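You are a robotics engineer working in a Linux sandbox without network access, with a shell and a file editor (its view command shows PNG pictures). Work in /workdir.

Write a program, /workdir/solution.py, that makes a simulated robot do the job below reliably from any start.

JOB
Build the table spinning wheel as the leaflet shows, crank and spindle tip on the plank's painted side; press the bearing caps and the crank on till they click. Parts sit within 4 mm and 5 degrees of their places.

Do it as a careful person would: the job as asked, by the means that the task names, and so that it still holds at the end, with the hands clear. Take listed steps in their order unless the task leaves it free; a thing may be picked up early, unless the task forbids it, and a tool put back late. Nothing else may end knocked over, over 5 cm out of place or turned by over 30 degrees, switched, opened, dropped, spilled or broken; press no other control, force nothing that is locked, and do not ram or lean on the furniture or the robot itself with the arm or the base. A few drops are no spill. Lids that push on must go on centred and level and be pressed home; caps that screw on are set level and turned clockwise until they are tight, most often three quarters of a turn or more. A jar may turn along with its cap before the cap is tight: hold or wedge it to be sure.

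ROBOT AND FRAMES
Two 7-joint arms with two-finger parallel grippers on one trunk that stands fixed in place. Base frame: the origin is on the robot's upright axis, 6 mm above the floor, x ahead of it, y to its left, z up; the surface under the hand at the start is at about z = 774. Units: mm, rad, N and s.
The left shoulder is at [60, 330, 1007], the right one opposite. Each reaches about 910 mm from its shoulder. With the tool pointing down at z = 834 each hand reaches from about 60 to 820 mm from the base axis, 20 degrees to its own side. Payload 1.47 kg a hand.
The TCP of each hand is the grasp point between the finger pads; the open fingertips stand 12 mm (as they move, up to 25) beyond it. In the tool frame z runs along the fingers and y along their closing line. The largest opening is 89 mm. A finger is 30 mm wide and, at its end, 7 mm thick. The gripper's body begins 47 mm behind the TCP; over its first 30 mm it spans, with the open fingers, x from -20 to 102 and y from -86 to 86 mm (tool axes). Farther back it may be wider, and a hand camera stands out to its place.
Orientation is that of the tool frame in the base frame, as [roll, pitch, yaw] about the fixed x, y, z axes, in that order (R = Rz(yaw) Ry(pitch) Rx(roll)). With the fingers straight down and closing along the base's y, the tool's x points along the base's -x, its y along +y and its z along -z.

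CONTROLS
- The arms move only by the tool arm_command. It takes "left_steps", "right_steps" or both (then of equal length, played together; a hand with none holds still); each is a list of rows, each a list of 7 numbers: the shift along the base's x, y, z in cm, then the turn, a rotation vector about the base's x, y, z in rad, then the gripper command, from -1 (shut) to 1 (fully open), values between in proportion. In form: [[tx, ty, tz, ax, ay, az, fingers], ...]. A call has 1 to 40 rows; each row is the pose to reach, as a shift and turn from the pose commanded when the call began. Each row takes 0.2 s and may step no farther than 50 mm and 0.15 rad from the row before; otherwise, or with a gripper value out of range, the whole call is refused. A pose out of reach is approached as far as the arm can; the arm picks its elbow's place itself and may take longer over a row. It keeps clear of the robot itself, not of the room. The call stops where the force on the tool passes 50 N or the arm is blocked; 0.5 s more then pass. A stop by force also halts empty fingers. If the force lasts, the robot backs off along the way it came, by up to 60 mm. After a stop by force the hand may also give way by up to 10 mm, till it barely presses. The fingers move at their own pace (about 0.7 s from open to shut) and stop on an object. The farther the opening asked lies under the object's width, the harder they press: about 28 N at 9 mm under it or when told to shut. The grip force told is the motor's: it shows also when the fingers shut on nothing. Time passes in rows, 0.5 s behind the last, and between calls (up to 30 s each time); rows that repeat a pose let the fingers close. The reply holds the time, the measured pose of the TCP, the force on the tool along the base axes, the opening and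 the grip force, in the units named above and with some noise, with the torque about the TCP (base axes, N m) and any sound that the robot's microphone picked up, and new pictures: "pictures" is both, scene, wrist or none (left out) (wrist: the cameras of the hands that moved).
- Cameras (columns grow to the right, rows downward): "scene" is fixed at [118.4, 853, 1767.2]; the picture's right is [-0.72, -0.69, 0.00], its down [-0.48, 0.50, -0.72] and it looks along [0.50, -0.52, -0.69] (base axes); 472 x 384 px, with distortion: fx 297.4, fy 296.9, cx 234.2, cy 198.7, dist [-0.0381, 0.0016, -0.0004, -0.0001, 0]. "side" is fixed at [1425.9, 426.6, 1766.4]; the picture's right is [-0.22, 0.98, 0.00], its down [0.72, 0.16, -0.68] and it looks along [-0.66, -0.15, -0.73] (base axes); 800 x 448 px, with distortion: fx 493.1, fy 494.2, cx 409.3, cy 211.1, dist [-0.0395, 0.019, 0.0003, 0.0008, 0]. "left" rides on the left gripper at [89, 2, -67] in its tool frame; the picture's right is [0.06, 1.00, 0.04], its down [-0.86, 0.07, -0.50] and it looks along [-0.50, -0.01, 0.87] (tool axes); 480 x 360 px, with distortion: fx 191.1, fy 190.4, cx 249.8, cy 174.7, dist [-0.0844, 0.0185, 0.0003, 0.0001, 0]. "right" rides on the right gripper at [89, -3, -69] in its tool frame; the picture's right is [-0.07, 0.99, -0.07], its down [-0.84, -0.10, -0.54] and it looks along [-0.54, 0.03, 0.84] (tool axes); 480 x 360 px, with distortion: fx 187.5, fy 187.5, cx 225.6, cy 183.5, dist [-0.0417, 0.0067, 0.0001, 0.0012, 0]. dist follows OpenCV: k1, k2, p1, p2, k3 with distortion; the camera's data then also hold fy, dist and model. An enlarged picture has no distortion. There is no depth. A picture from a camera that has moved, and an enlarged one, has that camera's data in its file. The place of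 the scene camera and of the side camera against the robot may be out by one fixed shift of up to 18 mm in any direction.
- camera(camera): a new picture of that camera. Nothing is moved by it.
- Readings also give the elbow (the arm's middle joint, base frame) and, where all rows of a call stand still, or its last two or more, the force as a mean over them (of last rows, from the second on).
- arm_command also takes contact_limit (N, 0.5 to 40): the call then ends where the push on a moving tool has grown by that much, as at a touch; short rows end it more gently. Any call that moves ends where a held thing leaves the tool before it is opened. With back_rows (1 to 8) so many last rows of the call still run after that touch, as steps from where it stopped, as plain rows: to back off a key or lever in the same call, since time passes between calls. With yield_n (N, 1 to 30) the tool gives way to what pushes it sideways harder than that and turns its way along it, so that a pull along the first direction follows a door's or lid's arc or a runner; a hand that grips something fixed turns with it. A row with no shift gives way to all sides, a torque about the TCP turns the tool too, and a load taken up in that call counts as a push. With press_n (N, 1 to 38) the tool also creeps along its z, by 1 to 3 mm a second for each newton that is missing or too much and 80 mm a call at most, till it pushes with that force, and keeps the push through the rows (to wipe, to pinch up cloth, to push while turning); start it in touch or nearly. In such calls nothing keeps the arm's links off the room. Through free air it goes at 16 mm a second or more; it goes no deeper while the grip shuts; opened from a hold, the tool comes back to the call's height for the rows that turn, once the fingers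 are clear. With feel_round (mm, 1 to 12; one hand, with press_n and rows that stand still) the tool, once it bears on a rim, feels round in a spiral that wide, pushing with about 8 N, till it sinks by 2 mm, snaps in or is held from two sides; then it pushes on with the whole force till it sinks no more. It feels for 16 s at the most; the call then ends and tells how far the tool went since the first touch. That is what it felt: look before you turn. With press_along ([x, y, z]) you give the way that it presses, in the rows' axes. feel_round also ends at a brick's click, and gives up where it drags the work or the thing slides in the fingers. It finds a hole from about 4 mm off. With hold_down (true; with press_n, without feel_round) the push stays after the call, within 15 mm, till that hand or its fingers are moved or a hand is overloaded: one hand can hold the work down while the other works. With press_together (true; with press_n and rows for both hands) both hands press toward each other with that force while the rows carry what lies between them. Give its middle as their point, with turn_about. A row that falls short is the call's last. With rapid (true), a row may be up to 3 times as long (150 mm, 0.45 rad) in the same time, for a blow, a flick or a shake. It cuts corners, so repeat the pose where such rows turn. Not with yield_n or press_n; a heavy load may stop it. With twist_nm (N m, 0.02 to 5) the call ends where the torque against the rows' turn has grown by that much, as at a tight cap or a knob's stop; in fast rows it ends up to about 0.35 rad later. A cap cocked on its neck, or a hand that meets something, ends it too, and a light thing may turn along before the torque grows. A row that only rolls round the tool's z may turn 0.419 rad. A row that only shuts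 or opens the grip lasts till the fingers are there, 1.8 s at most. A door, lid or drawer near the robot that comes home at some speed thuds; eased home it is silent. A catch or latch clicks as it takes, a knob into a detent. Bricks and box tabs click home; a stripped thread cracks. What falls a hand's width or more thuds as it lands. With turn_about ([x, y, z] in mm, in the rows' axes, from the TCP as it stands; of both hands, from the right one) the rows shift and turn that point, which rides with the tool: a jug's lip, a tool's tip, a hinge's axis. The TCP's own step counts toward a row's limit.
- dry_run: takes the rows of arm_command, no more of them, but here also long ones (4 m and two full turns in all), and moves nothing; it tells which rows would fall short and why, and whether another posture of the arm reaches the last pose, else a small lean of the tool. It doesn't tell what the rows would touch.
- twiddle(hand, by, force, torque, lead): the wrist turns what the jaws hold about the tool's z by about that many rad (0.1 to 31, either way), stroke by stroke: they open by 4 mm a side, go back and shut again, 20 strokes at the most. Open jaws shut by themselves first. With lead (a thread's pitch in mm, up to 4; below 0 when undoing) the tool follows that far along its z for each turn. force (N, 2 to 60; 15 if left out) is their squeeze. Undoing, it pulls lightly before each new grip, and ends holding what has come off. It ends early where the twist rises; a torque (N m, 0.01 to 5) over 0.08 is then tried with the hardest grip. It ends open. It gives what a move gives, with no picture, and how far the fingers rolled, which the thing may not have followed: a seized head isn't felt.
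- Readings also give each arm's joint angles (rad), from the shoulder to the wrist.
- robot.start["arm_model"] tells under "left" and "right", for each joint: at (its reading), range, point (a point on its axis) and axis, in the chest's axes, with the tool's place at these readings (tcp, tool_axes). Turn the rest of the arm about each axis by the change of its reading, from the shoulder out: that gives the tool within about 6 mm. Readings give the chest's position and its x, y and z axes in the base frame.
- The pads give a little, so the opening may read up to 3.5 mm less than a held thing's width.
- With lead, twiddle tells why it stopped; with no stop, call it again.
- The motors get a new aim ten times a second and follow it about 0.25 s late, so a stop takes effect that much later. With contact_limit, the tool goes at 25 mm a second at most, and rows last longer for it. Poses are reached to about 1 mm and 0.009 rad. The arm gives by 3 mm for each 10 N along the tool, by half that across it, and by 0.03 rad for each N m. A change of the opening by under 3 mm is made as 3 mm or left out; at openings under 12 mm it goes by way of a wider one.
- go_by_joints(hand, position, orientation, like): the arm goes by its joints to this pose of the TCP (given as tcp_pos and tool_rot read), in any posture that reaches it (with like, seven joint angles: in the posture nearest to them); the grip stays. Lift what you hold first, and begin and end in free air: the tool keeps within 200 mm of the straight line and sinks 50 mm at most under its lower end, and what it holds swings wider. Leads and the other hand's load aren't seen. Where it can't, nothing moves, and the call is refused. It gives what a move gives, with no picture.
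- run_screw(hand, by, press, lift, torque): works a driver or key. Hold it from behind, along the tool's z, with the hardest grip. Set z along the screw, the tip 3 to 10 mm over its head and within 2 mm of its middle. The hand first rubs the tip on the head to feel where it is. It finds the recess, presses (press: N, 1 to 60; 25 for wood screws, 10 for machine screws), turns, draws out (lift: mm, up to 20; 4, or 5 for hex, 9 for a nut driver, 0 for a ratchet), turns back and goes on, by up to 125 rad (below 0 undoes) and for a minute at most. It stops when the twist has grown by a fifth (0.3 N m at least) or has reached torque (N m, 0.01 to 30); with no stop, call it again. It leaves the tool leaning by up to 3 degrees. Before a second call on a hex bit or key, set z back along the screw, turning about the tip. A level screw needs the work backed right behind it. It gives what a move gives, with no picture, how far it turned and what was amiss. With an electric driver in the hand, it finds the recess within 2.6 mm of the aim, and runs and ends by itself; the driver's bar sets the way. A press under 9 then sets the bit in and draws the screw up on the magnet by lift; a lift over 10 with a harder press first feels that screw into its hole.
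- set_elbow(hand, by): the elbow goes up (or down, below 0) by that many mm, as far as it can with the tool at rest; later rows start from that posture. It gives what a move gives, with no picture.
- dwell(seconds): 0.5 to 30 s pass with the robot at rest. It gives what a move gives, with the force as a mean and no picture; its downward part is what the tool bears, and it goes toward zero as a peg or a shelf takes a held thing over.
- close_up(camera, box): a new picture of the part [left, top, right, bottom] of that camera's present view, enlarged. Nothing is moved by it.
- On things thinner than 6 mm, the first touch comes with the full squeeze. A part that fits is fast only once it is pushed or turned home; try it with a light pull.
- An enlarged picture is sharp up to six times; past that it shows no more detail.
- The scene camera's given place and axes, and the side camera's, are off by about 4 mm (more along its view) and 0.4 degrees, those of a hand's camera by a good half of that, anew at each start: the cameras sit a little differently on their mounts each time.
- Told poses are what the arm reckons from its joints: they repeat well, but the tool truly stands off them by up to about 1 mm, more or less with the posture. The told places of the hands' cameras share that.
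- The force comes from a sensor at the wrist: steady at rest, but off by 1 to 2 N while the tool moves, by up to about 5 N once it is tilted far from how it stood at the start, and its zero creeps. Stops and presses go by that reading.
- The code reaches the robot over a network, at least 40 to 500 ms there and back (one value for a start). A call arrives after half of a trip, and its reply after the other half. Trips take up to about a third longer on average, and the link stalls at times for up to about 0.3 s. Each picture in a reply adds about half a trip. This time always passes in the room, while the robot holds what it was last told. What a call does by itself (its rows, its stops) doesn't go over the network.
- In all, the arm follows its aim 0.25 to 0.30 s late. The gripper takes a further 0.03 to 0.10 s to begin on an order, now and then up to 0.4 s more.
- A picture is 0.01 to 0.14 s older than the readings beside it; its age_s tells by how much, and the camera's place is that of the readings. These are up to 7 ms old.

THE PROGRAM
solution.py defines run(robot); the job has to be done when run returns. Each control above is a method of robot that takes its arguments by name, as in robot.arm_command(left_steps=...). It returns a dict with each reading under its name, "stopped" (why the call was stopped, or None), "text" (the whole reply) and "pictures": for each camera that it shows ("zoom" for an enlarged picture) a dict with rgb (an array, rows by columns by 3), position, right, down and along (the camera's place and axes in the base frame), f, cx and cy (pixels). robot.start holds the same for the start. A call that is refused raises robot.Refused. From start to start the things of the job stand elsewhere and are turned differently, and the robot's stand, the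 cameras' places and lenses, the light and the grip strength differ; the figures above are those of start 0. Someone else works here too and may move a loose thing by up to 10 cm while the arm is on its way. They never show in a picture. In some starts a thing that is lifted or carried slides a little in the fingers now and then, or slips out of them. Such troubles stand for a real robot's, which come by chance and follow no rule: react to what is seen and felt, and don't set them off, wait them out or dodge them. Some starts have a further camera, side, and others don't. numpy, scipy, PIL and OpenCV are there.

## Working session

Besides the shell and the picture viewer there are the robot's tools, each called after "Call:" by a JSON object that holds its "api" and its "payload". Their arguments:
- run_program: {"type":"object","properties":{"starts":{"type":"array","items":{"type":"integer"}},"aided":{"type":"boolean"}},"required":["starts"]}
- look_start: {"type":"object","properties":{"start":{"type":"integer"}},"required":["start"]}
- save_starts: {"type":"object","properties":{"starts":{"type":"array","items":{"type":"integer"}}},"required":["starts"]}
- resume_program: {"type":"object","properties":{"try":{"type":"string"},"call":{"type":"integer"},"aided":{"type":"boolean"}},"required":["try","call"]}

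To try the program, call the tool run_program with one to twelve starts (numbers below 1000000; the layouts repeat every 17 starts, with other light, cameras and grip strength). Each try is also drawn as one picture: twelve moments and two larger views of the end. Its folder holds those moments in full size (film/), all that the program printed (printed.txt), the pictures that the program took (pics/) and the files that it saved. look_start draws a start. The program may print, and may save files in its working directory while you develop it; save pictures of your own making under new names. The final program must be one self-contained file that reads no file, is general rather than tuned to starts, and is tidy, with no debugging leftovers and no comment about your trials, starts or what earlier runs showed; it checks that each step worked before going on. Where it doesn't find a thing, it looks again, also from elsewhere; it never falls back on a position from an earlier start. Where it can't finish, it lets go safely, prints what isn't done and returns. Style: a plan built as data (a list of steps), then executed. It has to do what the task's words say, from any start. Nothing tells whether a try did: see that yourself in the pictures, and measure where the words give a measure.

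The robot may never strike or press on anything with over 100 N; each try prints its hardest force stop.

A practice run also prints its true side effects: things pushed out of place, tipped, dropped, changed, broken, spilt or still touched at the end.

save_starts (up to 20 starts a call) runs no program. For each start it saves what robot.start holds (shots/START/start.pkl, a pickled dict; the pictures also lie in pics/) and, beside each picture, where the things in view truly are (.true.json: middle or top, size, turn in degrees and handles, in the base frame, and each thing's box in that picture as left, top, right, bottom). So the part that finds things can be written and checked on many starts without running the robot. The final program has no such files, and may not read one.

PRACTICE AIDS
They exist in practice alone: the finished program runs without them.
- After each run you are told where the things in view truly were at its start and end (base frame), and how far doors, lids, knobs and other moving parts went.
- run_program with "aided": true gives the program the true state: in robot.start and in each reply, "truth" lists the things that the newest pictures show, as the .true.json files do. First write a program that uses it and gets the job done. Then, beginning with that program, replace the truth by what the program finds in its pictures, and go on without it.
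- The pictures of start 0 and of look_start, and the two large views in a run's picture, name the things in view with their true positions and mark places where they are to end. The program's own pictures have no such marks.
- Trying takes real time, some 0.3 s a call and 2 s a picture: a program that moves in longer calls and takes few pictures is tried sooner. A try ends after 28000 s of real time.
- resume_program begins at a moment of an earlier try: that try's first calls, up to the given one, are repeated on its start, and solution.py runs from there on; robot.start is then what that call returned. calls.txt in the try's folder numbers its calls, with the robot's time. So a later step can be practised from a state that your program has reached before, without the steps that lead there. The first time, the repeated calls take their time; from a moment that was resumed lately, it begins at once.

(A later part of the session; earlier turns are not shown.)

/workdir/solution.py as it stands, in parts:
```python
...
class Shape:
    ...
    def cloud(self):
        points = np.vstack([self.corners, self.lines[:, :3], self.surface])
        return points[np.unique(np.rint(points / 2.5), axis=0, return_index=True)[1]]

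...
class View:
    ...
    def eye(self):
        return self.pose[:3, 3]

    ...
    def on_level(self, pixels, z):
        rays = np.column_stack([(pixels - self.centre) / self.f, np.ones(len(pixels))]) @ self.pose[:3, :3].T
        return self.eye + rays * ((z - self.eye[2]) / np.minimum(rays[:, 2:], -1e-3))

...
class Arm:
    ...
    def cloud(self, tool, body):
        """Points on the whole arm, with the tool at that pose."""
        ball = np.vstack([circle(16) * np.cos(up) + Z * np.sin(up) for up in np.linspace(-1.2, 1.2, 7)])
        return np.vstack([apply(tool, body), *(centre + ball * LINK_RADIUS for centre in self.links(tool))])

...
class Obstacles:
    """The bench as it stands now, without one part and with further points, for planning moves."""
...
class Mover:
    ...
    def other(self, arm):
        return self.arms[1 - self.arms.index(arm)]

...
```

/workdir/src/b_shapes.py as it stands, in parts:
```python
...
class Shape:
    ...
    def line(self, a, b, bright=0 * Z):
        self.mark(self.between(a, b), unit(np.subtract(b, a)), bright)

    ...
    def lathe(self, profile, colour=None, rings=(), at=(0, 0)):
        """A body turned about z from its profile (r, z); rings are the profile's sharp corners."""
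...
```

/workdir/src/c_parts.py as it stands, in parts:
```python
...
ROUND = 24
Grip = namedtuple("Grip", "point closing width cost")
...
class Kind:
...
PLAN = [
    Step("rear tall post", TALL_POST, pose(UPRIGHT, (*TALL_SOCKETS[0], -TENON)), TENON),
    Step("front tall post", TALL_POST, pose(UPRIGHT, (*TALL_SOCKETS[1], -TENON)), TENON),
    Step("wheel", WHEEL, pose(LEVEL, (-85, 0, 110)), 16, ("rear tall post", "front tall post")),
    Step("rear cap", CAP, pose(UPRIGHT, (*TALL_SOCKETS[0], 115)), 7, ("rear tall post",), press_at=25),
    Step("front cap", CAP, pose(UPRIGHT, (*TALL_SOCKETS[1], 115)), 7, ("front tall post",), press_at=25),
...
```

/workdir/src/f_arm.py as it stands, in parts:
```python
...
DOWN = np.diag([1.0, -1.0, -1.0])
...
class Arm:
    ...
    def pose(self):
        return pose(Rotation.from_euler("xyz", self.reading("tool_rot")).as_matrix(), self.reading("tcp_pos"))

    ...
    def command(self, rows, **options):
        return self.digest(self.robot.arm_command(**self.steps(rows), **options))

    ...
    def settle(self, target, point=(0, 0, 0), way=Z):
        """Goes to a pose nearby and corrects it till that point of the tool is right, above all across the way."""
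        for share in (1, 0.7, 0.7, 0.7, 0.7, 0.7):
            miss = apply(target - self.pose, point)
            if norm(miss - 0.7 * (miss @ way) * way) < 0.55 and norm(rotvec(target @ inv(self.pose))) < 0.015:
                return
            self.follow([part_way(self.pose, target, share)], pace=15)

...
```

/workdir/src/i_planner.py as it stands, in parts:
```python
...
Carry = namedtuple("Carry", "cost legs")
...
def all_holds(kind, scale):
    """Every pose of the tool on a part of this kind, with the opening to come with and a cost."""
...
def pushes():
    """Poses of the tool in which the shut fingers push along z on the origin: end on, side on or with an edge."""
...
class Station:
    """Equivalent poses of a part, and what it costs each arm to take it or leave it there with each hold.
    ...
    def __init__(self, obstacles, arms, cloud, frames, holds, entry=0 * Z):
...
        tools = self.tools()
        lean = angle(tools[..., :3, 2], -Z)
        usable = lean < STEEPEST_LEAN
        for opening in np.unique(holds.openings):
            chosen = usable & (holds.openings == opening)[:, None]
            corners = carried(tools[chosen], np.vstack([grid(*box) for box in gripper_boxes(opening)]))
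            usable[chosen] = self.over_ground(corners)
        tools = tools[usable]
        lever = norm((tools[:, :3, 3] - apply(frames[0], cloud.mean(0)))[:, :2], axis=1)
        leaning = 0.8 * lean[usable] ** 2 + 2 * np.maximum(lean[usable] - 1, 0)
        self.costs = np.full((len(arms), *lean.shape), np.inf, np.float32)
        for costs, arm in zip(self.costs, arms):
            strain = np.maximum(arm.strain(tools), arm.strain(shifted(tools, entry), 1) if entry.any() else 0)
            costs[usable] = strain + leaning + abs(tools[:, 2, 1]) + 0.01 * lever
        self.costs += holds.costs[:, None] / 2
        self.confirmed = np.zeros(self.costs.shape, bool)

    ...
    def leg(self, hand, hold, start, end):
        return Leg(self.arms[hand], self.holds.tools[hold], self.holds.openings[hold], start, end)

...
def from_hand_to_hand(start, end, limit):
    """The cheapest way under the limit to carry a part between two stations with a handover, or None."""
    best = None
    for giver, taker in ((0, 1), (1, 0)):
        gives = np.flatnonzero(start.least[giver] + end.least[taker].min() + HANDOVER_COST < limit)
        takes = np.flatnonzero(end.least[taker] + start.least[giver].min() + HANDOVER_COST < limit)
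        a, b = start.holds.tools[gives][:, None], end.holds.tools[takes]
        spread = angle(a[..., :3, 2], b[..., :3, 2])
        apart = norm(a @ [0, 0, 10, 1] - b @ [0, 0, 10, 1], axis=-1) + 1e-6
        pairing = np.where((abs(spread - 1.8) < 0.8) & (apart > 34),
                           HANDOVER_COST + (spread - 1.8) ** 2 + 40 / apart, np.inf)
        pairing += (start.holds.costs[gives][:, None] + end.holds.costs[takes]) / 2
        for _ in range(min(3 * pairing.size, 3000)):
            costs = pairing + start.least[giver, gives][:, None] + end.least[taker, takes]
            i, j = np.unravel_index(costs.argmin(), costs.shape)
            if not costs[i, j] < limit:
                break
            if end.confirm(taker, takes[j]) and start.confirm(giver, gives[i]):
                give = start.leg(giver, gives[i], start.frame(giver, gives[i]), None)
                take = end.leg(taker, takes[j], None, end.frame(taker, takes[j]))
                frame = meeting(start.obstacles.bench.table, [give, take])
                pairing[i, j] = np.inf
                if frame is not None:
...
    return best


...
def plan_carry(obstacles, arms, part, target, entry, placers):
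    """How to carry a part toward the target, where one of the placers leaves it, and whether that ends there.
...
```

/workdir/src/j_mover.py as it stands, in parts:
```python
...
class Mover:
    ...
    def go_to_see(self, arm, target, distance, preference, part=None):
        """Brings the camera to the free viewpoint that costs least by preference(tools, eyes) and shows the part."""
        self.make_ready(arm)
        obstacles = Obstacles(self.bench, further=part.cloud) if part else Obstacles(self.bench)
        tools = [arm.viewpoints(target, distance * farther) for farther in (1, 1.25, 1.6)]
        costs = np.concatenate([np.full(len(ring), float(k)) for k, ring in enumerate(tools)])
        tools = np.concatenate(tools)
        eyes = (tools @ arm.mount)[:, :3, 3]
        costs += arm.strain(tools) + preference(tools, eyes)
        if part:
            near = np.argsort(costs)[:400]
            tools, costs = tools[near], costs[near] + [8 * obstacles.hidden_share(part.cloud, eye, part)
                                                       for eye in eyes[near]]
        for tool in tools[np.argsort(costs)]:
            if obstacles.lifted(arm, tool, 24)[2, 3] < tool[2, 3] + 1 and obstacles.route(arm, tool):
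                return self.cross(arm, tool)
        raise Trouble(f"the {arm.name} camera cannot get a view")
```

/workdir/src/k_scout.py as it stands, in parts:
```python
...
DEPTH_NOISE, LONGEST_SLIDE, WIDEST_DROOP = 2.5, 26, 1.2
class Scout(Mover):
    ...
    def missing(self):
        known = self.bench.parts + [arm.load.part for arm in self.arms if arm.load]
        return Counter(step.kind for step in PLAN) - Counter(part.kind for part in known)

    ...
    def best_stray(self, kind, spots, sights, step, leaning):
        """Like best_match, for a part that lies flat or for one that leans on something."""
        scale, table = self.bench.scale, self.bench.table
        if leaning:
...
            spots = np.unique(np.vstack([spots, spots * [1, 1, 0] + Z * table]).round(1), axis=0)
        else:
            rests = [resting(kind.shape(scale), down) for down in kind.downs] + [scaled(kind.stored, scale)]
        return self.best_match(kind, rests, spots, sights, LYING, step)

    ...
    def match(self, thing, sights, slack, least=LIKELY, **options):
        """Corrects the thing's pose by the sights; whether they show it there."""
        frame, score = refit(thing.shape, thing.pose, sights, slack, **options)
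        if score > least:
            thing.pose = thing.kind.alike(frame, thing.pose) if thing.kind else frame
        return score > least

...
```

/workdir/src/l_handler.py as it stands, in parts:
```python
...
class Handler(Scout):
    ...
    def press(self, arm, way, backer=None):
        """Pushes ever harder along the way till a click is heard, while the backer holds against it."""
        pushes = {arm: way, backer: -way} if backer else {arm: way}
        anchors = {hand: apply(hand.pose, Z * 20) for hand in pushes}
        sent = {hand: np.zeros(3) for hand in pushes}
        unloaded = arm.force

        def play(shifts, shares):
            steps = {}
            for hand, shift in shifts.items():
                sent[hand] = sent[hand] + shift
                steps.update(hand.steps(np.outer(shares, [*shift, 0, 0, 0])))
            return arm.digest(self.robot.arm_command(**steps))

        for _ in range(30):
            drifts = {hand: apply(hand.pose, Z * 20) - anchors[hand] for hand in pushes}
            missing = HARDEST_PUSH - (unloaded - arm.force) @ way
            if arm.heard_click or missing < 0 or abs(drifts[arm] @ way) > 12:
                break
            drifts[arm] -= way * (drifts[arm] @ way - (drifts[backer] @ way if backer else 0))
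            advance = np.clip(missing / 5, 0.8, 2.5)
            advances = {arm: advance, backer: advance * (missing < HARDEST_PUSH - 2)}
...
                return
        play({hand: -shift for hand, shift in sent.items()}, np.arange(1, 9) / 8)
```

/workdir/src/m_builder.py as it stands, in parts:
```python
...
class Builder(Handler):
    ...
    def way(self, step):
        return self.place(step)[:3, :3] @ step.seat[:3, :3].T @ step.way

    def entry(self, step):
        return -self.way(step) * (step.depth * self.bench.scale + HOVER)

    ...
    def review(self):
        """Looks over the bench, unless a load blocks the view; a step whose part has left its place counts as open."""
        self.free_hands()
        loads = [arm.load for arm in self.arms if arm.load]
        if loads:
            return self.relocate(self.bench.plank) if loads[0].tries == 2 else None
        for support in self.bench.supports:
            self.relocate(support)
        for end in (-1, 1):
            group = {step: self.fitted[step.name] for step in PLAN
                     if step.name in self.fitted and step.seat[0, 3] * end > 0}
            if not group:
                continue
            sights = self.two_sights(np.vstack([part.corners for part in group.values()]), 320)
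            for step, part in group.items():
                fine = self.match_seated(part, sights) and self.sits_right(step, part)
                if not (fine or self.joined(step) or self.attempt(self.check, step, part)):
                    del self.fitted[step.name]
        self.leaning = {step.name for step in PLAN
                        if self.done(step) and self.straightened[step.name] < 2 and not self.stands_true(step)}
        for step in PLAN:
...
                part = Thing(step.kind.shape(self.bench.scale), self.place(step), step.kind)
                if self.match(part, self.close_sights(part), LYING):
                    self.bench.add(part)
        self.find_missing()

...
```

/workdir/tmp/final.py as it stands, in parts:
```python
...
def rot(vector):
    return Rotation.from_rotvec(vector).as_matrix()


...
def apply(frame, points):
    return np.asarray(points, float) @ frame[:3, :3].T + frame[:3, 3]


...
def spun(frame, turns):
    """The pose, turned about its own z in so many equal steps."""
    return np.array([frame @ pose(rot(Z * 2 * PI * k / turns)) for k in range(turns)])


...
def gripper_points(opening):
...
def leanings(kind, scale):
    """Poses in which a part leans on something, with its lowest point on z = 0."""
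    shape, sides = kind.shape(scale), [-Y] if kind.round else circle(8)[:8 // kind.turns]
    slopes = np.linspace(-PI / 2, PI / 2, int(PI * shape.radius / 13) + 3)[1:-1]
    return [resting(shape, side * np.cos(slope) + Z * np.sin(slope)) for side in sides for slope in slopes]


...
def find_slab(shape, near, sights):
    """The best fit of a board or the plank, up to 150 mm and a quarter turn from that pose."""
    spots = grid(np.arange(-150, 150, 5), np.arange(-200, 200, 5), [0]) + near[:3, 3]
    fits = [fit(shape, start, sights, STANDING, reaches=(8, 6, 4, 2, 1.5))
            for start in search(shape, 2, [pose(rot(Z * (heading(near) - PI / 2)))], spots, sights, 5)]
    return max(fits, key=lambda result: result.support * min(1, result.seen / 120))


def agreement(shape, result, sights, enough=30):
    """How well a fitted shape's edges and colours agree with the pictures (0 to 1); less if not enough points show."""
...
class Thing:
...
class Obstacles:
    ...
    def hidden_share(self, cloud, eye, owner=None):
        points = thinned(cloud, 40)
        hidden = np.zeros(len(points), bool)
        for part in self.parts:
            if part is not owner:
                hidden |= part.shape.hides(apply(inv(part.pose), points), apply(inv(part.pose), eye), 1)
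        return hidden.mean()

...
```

```bash
cd /workdir; awk 'length>120 {print substr(FILENAME,5,1)":"FNR":"$0}' src/*.py; cat src/c_parts.py
```

```text
b:256:    shape.lathe([(11, TENON), (11, 20), (7, 26), (8.6, 48), (6.9, 110), (12, 115), (12, 119)], "wood", rings=(0, 1, 5, 6))
c:37:                 (Grip(Z * 119, Y, 16, 0), Grip(Z * 119, X, 30, 0.2), Grip(Z * 78, Y, 16, 0.4), Grip(Z * 78, X, 30, 0.5),
c:53:CONE = Kind("wool cone", cone_shape, ROUND, pose(), (-Z, (0, 1, 0.17), Z), (Grip(Z * 22, X, 46, 0), Grip(Z * 29, Z, 58, 3)))
f:69:            return np.vstack([gripper_points(opening), apply(self.load.offset, thinned(self.load.part.shape.cloud, 1500))])
f:191:        """Goes to a pose nearby and corrects it till that point of the tool frame is right, above all across the way."""
i:59:        self.obstacles, self.arms, self.cloud, self.frames, self.holds, self.entry = obstacles, arms, cloud, frames, holds, entry
i:160:    between_hands = pose(np.column_stack([np.cross(down, across), across, -down]), sum(leg.hold[:3, 3] for leg in legs) / 2)
i:178:        pairing = np.where((abs(spread - 1.8) < 0.8) & (apart > 34), HANDOVER_COST + (spread - 1.8) ** 2 + 40 / apart, np.inf)
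i:191:                    best, limit = Carry(costs[i, j], [give._replace(end=frame), take._replace(start=frame)]), costs[i, j]
i:253:        for stop in sorted(stops, key=lambda stop: sum(min((stop.least + other.least).min(), 30) for other in (start, end)))[:most]:
i:270:    station = Station(obstacles, arms, part.shape.cloud, spun(part.pose, part.kind.turns), all_holds(part.kind, part.shape.scale))
i:325:            for arm, tool in Station(overhead, arms, Z[None] * 20, spun(pose(DOWN, spot + Z * 3), ROUND), pushes(), shift).choices():
j:24:        return Obstacles(self.bench) if other.parked else Obstacles(self.bench, further=other.cloud(other.pose, other.body))
j:74:        """Brings the arm's camera to the free viewpoint that costs least by preference(tools, eyes) and shows the part."""
j:84:            tools, costs = tools[near], costs[near] + [8 * obstacles.hidden_share(part.cloud, eye, part) for eye in eyes[near]]
k:110:            found = find_slab(shape, pose(position=centre), [(arm.look(centre, shape.radius + 100), self.hand_blockers())])
k:153:            matches.append((Thing(shape, result.pose, kind), agreement(shape, result, sights, max(120, 0.65 * unhidden))))
k:204:            rests, spots = leanings(kind, scale), np.unique(np.vstack([spots, spots * [1, 1, 0] + Z * table]).round(1), axis=0)
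k:262:        if not any(self.match(load.part, sights, HELD, least, axes=tool[:3, [2, 0, 1]], pivot=pivot, slide=LONGEST_SLIDE, droop=droop)
l:61:                arm.command([motion(tool, turned(tool, rot(axis * 0.065 * side), foot)) for side in (1, 1, -1, -1) * 3 + (0,)])
l:198:            if play({hand: advances[hand] * push - 0.6 * drifts[hand] for hand, push in pushes.items()}, [1])["stopped"]:
m:81:                carry, arrives = plan_carry(Obstacles(self.bench, part), self.arms, part, target, self.entry(step), placers)
m:292:            group = {step: self.fitted[step.name] for step in PLAN if step.name in self.fitted and step.seat[0, 3] * end > 0}
m:303:            if step.name not in self.fitted and set(step.on) <= set(self.fitted) and step.on and self.missing()[step.kind]:
# ---------------------------------------------------------------------------- the parts and the plan

UPRIGHT, LEVEL = np.eye(3), rot(X * PI / 2)
ROUND = 24
Grip = namedtuple("Grip", "point closing width cost")


def grips_round(point, width, cost, count):
    """Grips from so many sides on something that is round about z."""
    return tuple(Grip(point, closing, width, cost) for closing in circle(2 * count)[:count])


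@dataclass(frozen=True, eq=False)
class Kind:
    name: str
    shape: object
    turns: int          # in so many turns about its z it looks the same
    stored: np.ndarray  # its pose on a parts board
    downs: tuple        # what may point down when it lies loose; it is set down on the first
    grips: tuple
    cradle: tuple = ()  # half length, inner and outer half gap and height of the cheeks that it is stored in
    tips: tuple = ()    # how far the closing fingers may tip it in its cradle
    play: float = 5     # the room between it and each open finger

    @property
    def round(self):
        return self.turns == ROUND or self is WHEEL

    def alike(self, frame, other):
        """Of the poses in which the part looks as it does at the frame, the one nearest to the other."""
        if self.round:
            return pose(swing(other[:3, 2], frame[:3, 2]) @ other[:3, :3], frame[:3, 3])
        return min(spun(frame, self.turns), key=lambda choice: norm(choice - other))


TALL_POST = Kind("tall post", tall_post_shape, 2, pose(UPRIGHT, Z * -17), (Y, X, -Z),
                 (Grip(Z * 119, Y, 16, 0), Grip(Z * 119, X, 30, 0.2), Grip(Z * 78, Y, 16, 0.4), Grip(Z * 78, X, 30, 0.5),
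                  Grip(Z * 40, Y, 16, 2), Grip(Z * 40, X, 30, 2)))
SHORT_POST = Kind("short post", short_post_shape, 2, pose(UPRIGHT, Z * -17), (Y, X, -Z),
                  (Grip(Z * 64, X, 22, 0), Grip(Z * 64, Y, 12, 1), Grip(Z * 24, X, 22, 2), Grip(Z * 24, Y, 12, 2)))
WHEEL = Kind("wheel", wheel_shape, 1, pose(LEVEL, Z * 92), (-Y, (0, -0.41, -0.91), (0, -0.54, 0.84)),
             (*(Grip(out * 81, Z, 24, abs(out[0])) for out in circle(16)[2:7]),
              *grips_round(Z * 40, 10, 12, 4), *grips_round(Z * -40, 10, 12, 4)),
             cradle=(45, 28, 46, 98), tips=(0.05, 0.1, 0.15), play=18)
CAP = Kind("bearing cap", cap_shape, 2, pose(), (-Z, Y, X, (0.73, 0, 0.68), Z),
           (Grip(Z * 8, X, 38, 0), Grip(Z * 11, Y, 16, 0.6), *grips_round(Z * 22, 13.4, 1.2, 8)))
CRANK = Kind("crank", crank_shape, 1, pose(), (-Z, (0.11, 1, 0), (0.11, -1, 0), (-0.42, 0, 0.91)),
             (Grip(Z * 11, Y, 23, 0), *grips_round(Z * 16, 23, 0.9, 6), *grips_round(X * 42 + Z * 28, 14, 2.5, 4)))
SPINDLE = Kind("spindle", spindle_shape, ROUND, pose(LEVEL, Z * 22.8), (-Y, (0, -1, 0.15)),
               (Grip(Z * 0, X, 26, 0), Grip(Z * 54, X, 15.4, 1.5)), cradle=(12, 22, 30, 28))
DISTAFF = Kind("distaff", distaff_shape, ROUND, pose(UPRIGHT, Z * -17), (Y,),
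               (Grip(Z * 146, X, 10, 0), Grip(Z * 85, X, 16, 1), Grip(Z * 48, X, 17, 2)))
CONE = Kind("wool cone", cone_shape, ROUND, pose(), (-Z, (0, 1, 0.17), Z), (Grip(Z * 22, X, 46, 0), Grip(Z * 29, Z, 58, 3)))
BOBBIN = Kind("bobbin", bobbin_shape, ROUND, pose(), (-Z, Y),
              (Grip(Z * 42, X, 34, 0), Grip(Z * 4, X, 34, 1.5), Grip(Z * 23, Z, 46, 2)))
WHEEL_PARTS = TALL_POST, WHEEL, CAP  # these share one parts board, the rest the other


@dataclass(frozen=True, eq=False)
class Step:
    name: str
    kind: Kind
    seat: np.ndarray      # the part's place in the plank's frame
    depth: float          # how far it slides in
    on: tuple = ()        # the steps whose parts bear it, if the plank does not
    way: tuple = (0, 0, -1)
    press_at: float = 0   # where on its z the part is pressed till it clicks, if it does
    back_at: float = 0    # where on its z the bearer has to be held against that push


PLAN = [
    Step("rear tall post", TALL_POST, pose(UPRIGHT, (*TALL_SOCKETS[0], -TENON)), TENON),
    Step("front tall post", TALL_POST, pose(UPRIGHT, (*TALL_SOCKETS[1], -TENON)), TENON),
    Step("wheel", WHEEL, pose(LEVEL, (-85, 0, 110)), 16, ("rear tall post", "front tall post")),
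    Step("rear cap", CAP, pose(UPRIGHT, (*TALL_SOCKETS[0], 115)), 7, ("rear tall post",), press_at=25),
    Step("front cap", CAP, pose(UPRIGHT, (*TALL_SOCKETS[1], 115)), 7, ("front tall post",), press_at=25),
    Step("crank", CRANK, pose(LEVEL @ rot(-Z * PI / 2), (-85, -53.5, 110)), 13, ("wheel",),
         way=(0, 1, 0), press_at=19, back_at=-49),
    Step("rear short post", SHORT_POST, pose(UPRIGHT, (*SHORT_SOCKETS[0], -TENON)), TENON),
    Step("front short post", SHORT_POST, pose(UPRIGHT, (*SHORT_SOCKETS[1], -TENON)), TENON),
    Step("spindle", SPINDLE, pose(LEVEL, (150, 0, 53.5)), 12, ("rear short post", "front short post")),
    Step("distaff", DISTAFF, pose(UPRIGHT, (*DISTAFF_HOLE, -TENON)), TENON),
    Step("wool cone", CONE, pose(UPRIGHT, (*DISTAFF_HOLE, 102.5)), 46, ("distaff",)),
    Step("bobbin", BOBBIN, pose(UPRIGHT, (*PEG, 0)), 40),
]
```

```bash
cd /workdir; grep -n "def on_level" -B1 -A7 src/*.py; python - <<'E'
import glob,ast,re
def f(p): return glob.glob(f'src/{p}_*.py')[0]
def brk(p,head,tail,anchor):
    """break between head and tail, aligning tail just after anchor"""
    s=open(f(p)).read();k=head+' '+tail;assert s.count(k)==1,(p,k,s.count(k))
    i=s.index(k);l0=s.rfind('\n',0,i)+1;line=s[l0:s.index('\n',i)]
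    col=line.index(anchor)+len(anchor)
    open(f(p),'w').write(s.replace(k,head+'\n'+' '*col+tail))
def sub(p,a,b):
    s=open(f(p)).read();assert s.count(a)==1,(p,a);open(f(p),'w').write(s.replace(a,b))
before=ast.dump(ast.parse(''.join(open(x).read() for x in sorted(glob.glob('src/*.py')))))
brk('b','(12, 115), (12, 119)], "wood",','rings=(0, 1, 5, 6))','shape.lathe(')
sub('c','Grip(Z * 78, Y, 16, 0.4), Grip(Z * 78, X, 30, 0.5),\n                  Grip','Grip(Z * 78, Y, 16, 0.4),\n                  Grip(Z * 78, X, 30, 0.5), Grip')
brk('c','(-Z, (0, 1, 0.17), Z),','(Grip(Z * 22','Kind(')
brk('f','np.vstack([gripper_points(opening),','apply(self.load.offset','np.vstack([')
brk('i','across, -down]),','sum(leg.hold','= pose(')
brk('i','(apart > 34),','HANDOVER_COST','np.where(')
brk('i','for stop in sorted(stops,','key=lambda stop: sum(min','sorted(')
brk('i','spun(part.pose, part.kind.turns),','all_holds(part.kind, part.shape.scale))','Station(')
brk('i','spun(pose(DOWN, spot + Z * 3), ROUND),','pushes(), shift)','Station(')
brk('j','obstacles.hidden_share(part.cloud, eye, part)','for eye in eyes[near]]','costs[near] + [')
brk('k','find_slab(shape, pose(position=centre),','[(arm.look','find_slab(')
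brk('k','matches.append((Thing(shape, result.pose, kind),','agreement(','append((')
brk('k','axes=tool[:3, [2, 0, 1]], pivot=pivot,','slide=LONGEST_SLIDE','self.match(')
brk('l','rot(axis * 0.065 * side), foot))','for side in','arm.command([')
brk('m','part, target,','self.entry(step), placers)','plan_carry(')
brk('m','self.fitted[step.name] for step in PLAN','if step.name in self.fitted and step.seat','group = {')
after=ast.dump(ast.parse(''.join(open(x).read() for x in sorted(glob.glob('src/*.py')))))
print('same tree',before==after)
sub('i','self.obstacles, self.arms, self.cloud, self.frames, self.holds, self.entry = obstacles, arms, cloud, frames, holds, entry',
 'self.obstacles, self.arms, self.cloud = obstacles, arms, cloud\n        self.frames, self.holds, self.entry = frames, holds, entry')
sub('f','Goes to a pose nearby and corrects it till that point of the tool frame is right, above all across the way.','Goes to a pose nearby and corrects it till that point of the tool is right, above all across the way.')
sub('i','best, limit = Carry(costs[i, j], [give._replace(end=frame), take._replace(start=frame)]), costs[i, j]',
 'limit = costs[i, j]\n                    best = Carry(limit, [give._replace(end=frame), take._replace(start=frame)])')
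sub('j',"Brings the arm's camera to the free viewpoint that costs least by preference(tools, eyes) and shows the part.","Brings the camera to the free viewpoint that costs least by preference(tools, eyes) and shows the part.")
sub('k','rests, spots = leanings(kind, scale), np.unique(','rests = leanings(kind, scale)\n            spots = np.unique(')
sub('l','if play({hand: advances[hand] * push - 0.6 * drifts[hand] for hand, push in pushes.items()}, [1])["stopped"]:',
 'moves = {hand: advances[hand] * push - 0.6 * drifts[hand] for hand, push in pushes.items()}\n            if play(moves, [1])["stopped"]:')
sub('m','if step.name not in self.fitted and set(step.on) <= set(self.fitted) and step.on and self.missing()[step.kind]:',
 'borne = step.on and set(step.on) <= set(self.fitted)\n            if borne and step.name not in self.fitted and self.missing()[step.kind]:')
E
awk 'length>120 {print substr(FILENAME,5,1)":"FNR":"$0}' src/*.py; sed -n 190,198p src/i_planner.py
```

```text
src/d_vision.py-66-
src/d_vision.py:67:    def on_level(self, pixels, z):
src/d_vision.py-68-        rays = np.column_stack([(pixels - self.centre) / self.f, np.ones(len(pixels))]) @ self.pose[:3, :3].T
src/d_vision.py-69-        return self.eye + rays * ((z - self.eye[2]) / np.minimum(rays[:, 2:], -1e-3))
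src/d_vision.py-70-
src/d_vision.py-71-    def unhidden(self, shape, frame, points, blockers):
src/d_vision.py-72-        """Which of these points of the shape show in the picture."""
src/d_vision.py-73-        points = apply(frame, points)
src/d_vision.py-74-        keep = self.frames(points)
same tree True
i:258:                           key=lambda stop: sum(min((stop.least + other.least).min(), 30) for other in (start, end)))[:most]:
j:24:        return Obstacles(self.bench) if other.parked else Obstacles(self.bench, further=other.cloud(other.pose, other.body))
                take = end.leg(taker, takes[j], None, end.frame(taker, takes[j]))
                frame = meeting(start.obstacles.bench.table, [give, take])
                pairing[i, j] = np.inf
                if frame is not None:
                    limit = costs[i, j]
                    best = Carry(limit, [give._replace(end=frame), take._replace(start=frame)])
    return best
```

```bash
cd /workdir; sed -n 232,266p src/i_planner.py; sed -n 20,26p src/j_mover.py; sed -n 60,72p src/d_vision.py; grep -n on_level dev/*.py | head
```

```text
    Where no single grip serves, it goes from hand to hand, or is set down on the way to be taken anew;
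    failing that, it goes to where the most grips are open.
    """
    kind, holds = part.kind, all_holds(part.kind, part.shape.scale)

    def station(frames, *more):
        return Station(obstacles, arms, part.shape.cloud, np.array(frames), holds, *more)

    start = station([*spun(part.pose, kind.turns), *(tipped(part, 0 * X, by) for by in kind.tips)])
    start.costs[..., kind.turns:] += 14 * np.array(kind.tips)
    end = station(spun(target, kind.turns), entry)
    end.costs[[arm not in placers for arm in arms]] = np.inf
    end.costs += np.maximum(holds.costs - GOOD_ENOUGH, 0)[:, None]
    if not any(start.choices()):
        raise Hemmed(f"no hand can take the {kind.name}")
    if not any(end.choices()):
        raise OutOfReach(f"no hand can place the {kind.name}")
    direct = in_one_hand(start, end, np.inf) or Carry(np.inf, [])
    if direct.cost < GOOD_ENOUGH:
        return direct, True
    best = direct = from_hand_to_hand(start, end, direct.cost) or direct
    stops_on = lru_cache(None)(lambda k: [station(spun(frame, kind.turns))
                                          for frame in free_places(obstacles, part, kind.downs[k:k + 1])])
    for carry, k, most in ((in_one_hand, 0, 60), (in_one_hand, 1, 60), (in_any_way, 0, 8)):
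        stops = [stop for stop in stops_on(k) if stop.least.min() < np.inf]
        for stop in sorted(stops,
                           key=lambda stop: sum(min((stop.least + other.least).min(), 30) for other in (start, end)))[:most]:
            first = carry(start, stop, best.cost - SET_DOWN_COST - end.least.min() - stop.least.min() - 0.3)
            second = first and carry(stop, end, best.cost - SET_DOWN_COST - first.cost - 0.3)
            if second:
                best = Carry(first.cost + SET_DOWN_COST + second.cost, first.legs)
        if best.legs:
            return best, best is direct
    for k in range(len(kind.downs)):
        for stop in sorted(stops_on(k), key=lambda stop: np.isinf(stop.least).sum()):
        return min(self.arms, key=lambda arm: norm(point - arm.shoulder) - 200 * bool(arm.load))

    def obstacles(self, arm):
        other = self.other(arm)
        return Obstacles(self.bench) if other.parked else Obstacles(self.bench, further=other.cloud(other.pose, other.body))

    def withdraw(self, arm):
    def pixel_size(self, points):
        return np.maximum(self.local(points)[..., 2], 1) / self.f

    def frames(self, points):
        pixels = self.project(points)
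        return ((pixels > 2) & (pixels < self.size - 3)).all(-1)

    def on_level(self, pixels, z):
        rays = np.column_stack([(pixels - self.centre) / self.f, np.ones(len(pixels))]) @ self.pose[:3, :3].T
        return self.eye + rays * ((z - self.eye[2]) / np.minimum(rays[:, 2:], -1e-3))

    def unhidden(self, shape, frame, points, blockers):
        """Which of these points of the shape show in the picture."""
```

```bash
cd /workdir; export OMP_NUM_THREADS=1 OPENBLAS_NUM_THREADS=1; python - <<'E'
import glob
def f(p): return glob.glob(f'src/{p}_*.py')[0]
def sub(p,a,b):
    s=open(f(p)).read();assert s.count(a)==1,(p,a);open(f(p),'w').write(s.replace(a,b))
sub('i','''        for stop in sorted(stops,
                           key=lambda stop: sum(min((stop.least + other.least).min(), 30) for other in (start, end)))[:most]:
''','''        stops.sort(key=lambda stop: sum(min((stop.least + other.least).min(), 30) for other in (start, end)))
        for stop in stops[:most]:
''')
sub('j','''        return Obstacles(self.bench) if other.parked else Obstacles(self.bench, further=other.cloud(other.pose, other.body))
''','''        if other.parked:
            return Obstacles(self.bench)
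        return Obstacles(self.bench, further=other.cloud(other.pose, other.body))
''')
sub('d','''    def on_level(self, pixels, z):
        rays = np.column_stack([(pixels - self.centre) / self.f, np.ones(len(pixels))]) @ self.pose[:3, :3].T
        return self.eye + rays * ((z - self.eye[2]) / np.minimum(rays[:, 2:], -1e-3))

''','')
E
cat src/*.py > solution.py; python - <<'E'
import re
s=open('solution.py').read()
print(len(s.split('\n')),max(map(len,s.split('\n'))),'triple blanks',len(re.findall(r'\n{4,}',s)),'trailing',len(re.findall(r' +\n',s)))
print([ (m.start(), len(m[1])) for m in re.finditer(r'(\n+)# -----',s)])
import solution; print(solution.run)
E
grep -n '"""' solution.py | grep -iE "start [0-9]|trial|earlier|run [0-9]|seen in run|layout" ; mkdir -p bak/final1; cp src/*.py bak/final1/; cp solution.py bak/final1.py
```

```text
2601 120 triple blanks 0 trailing 0
[(522, 2), (2823, 3), (15245, 3), (20236, 3), (29985, 3), (33226, 3), (45901, 3), (54859, 3), (62172, 3), (80075, 3), (83836, 3), (99384, 3), (109002, 3)]
<function run at 0x7f387d36db20>
```

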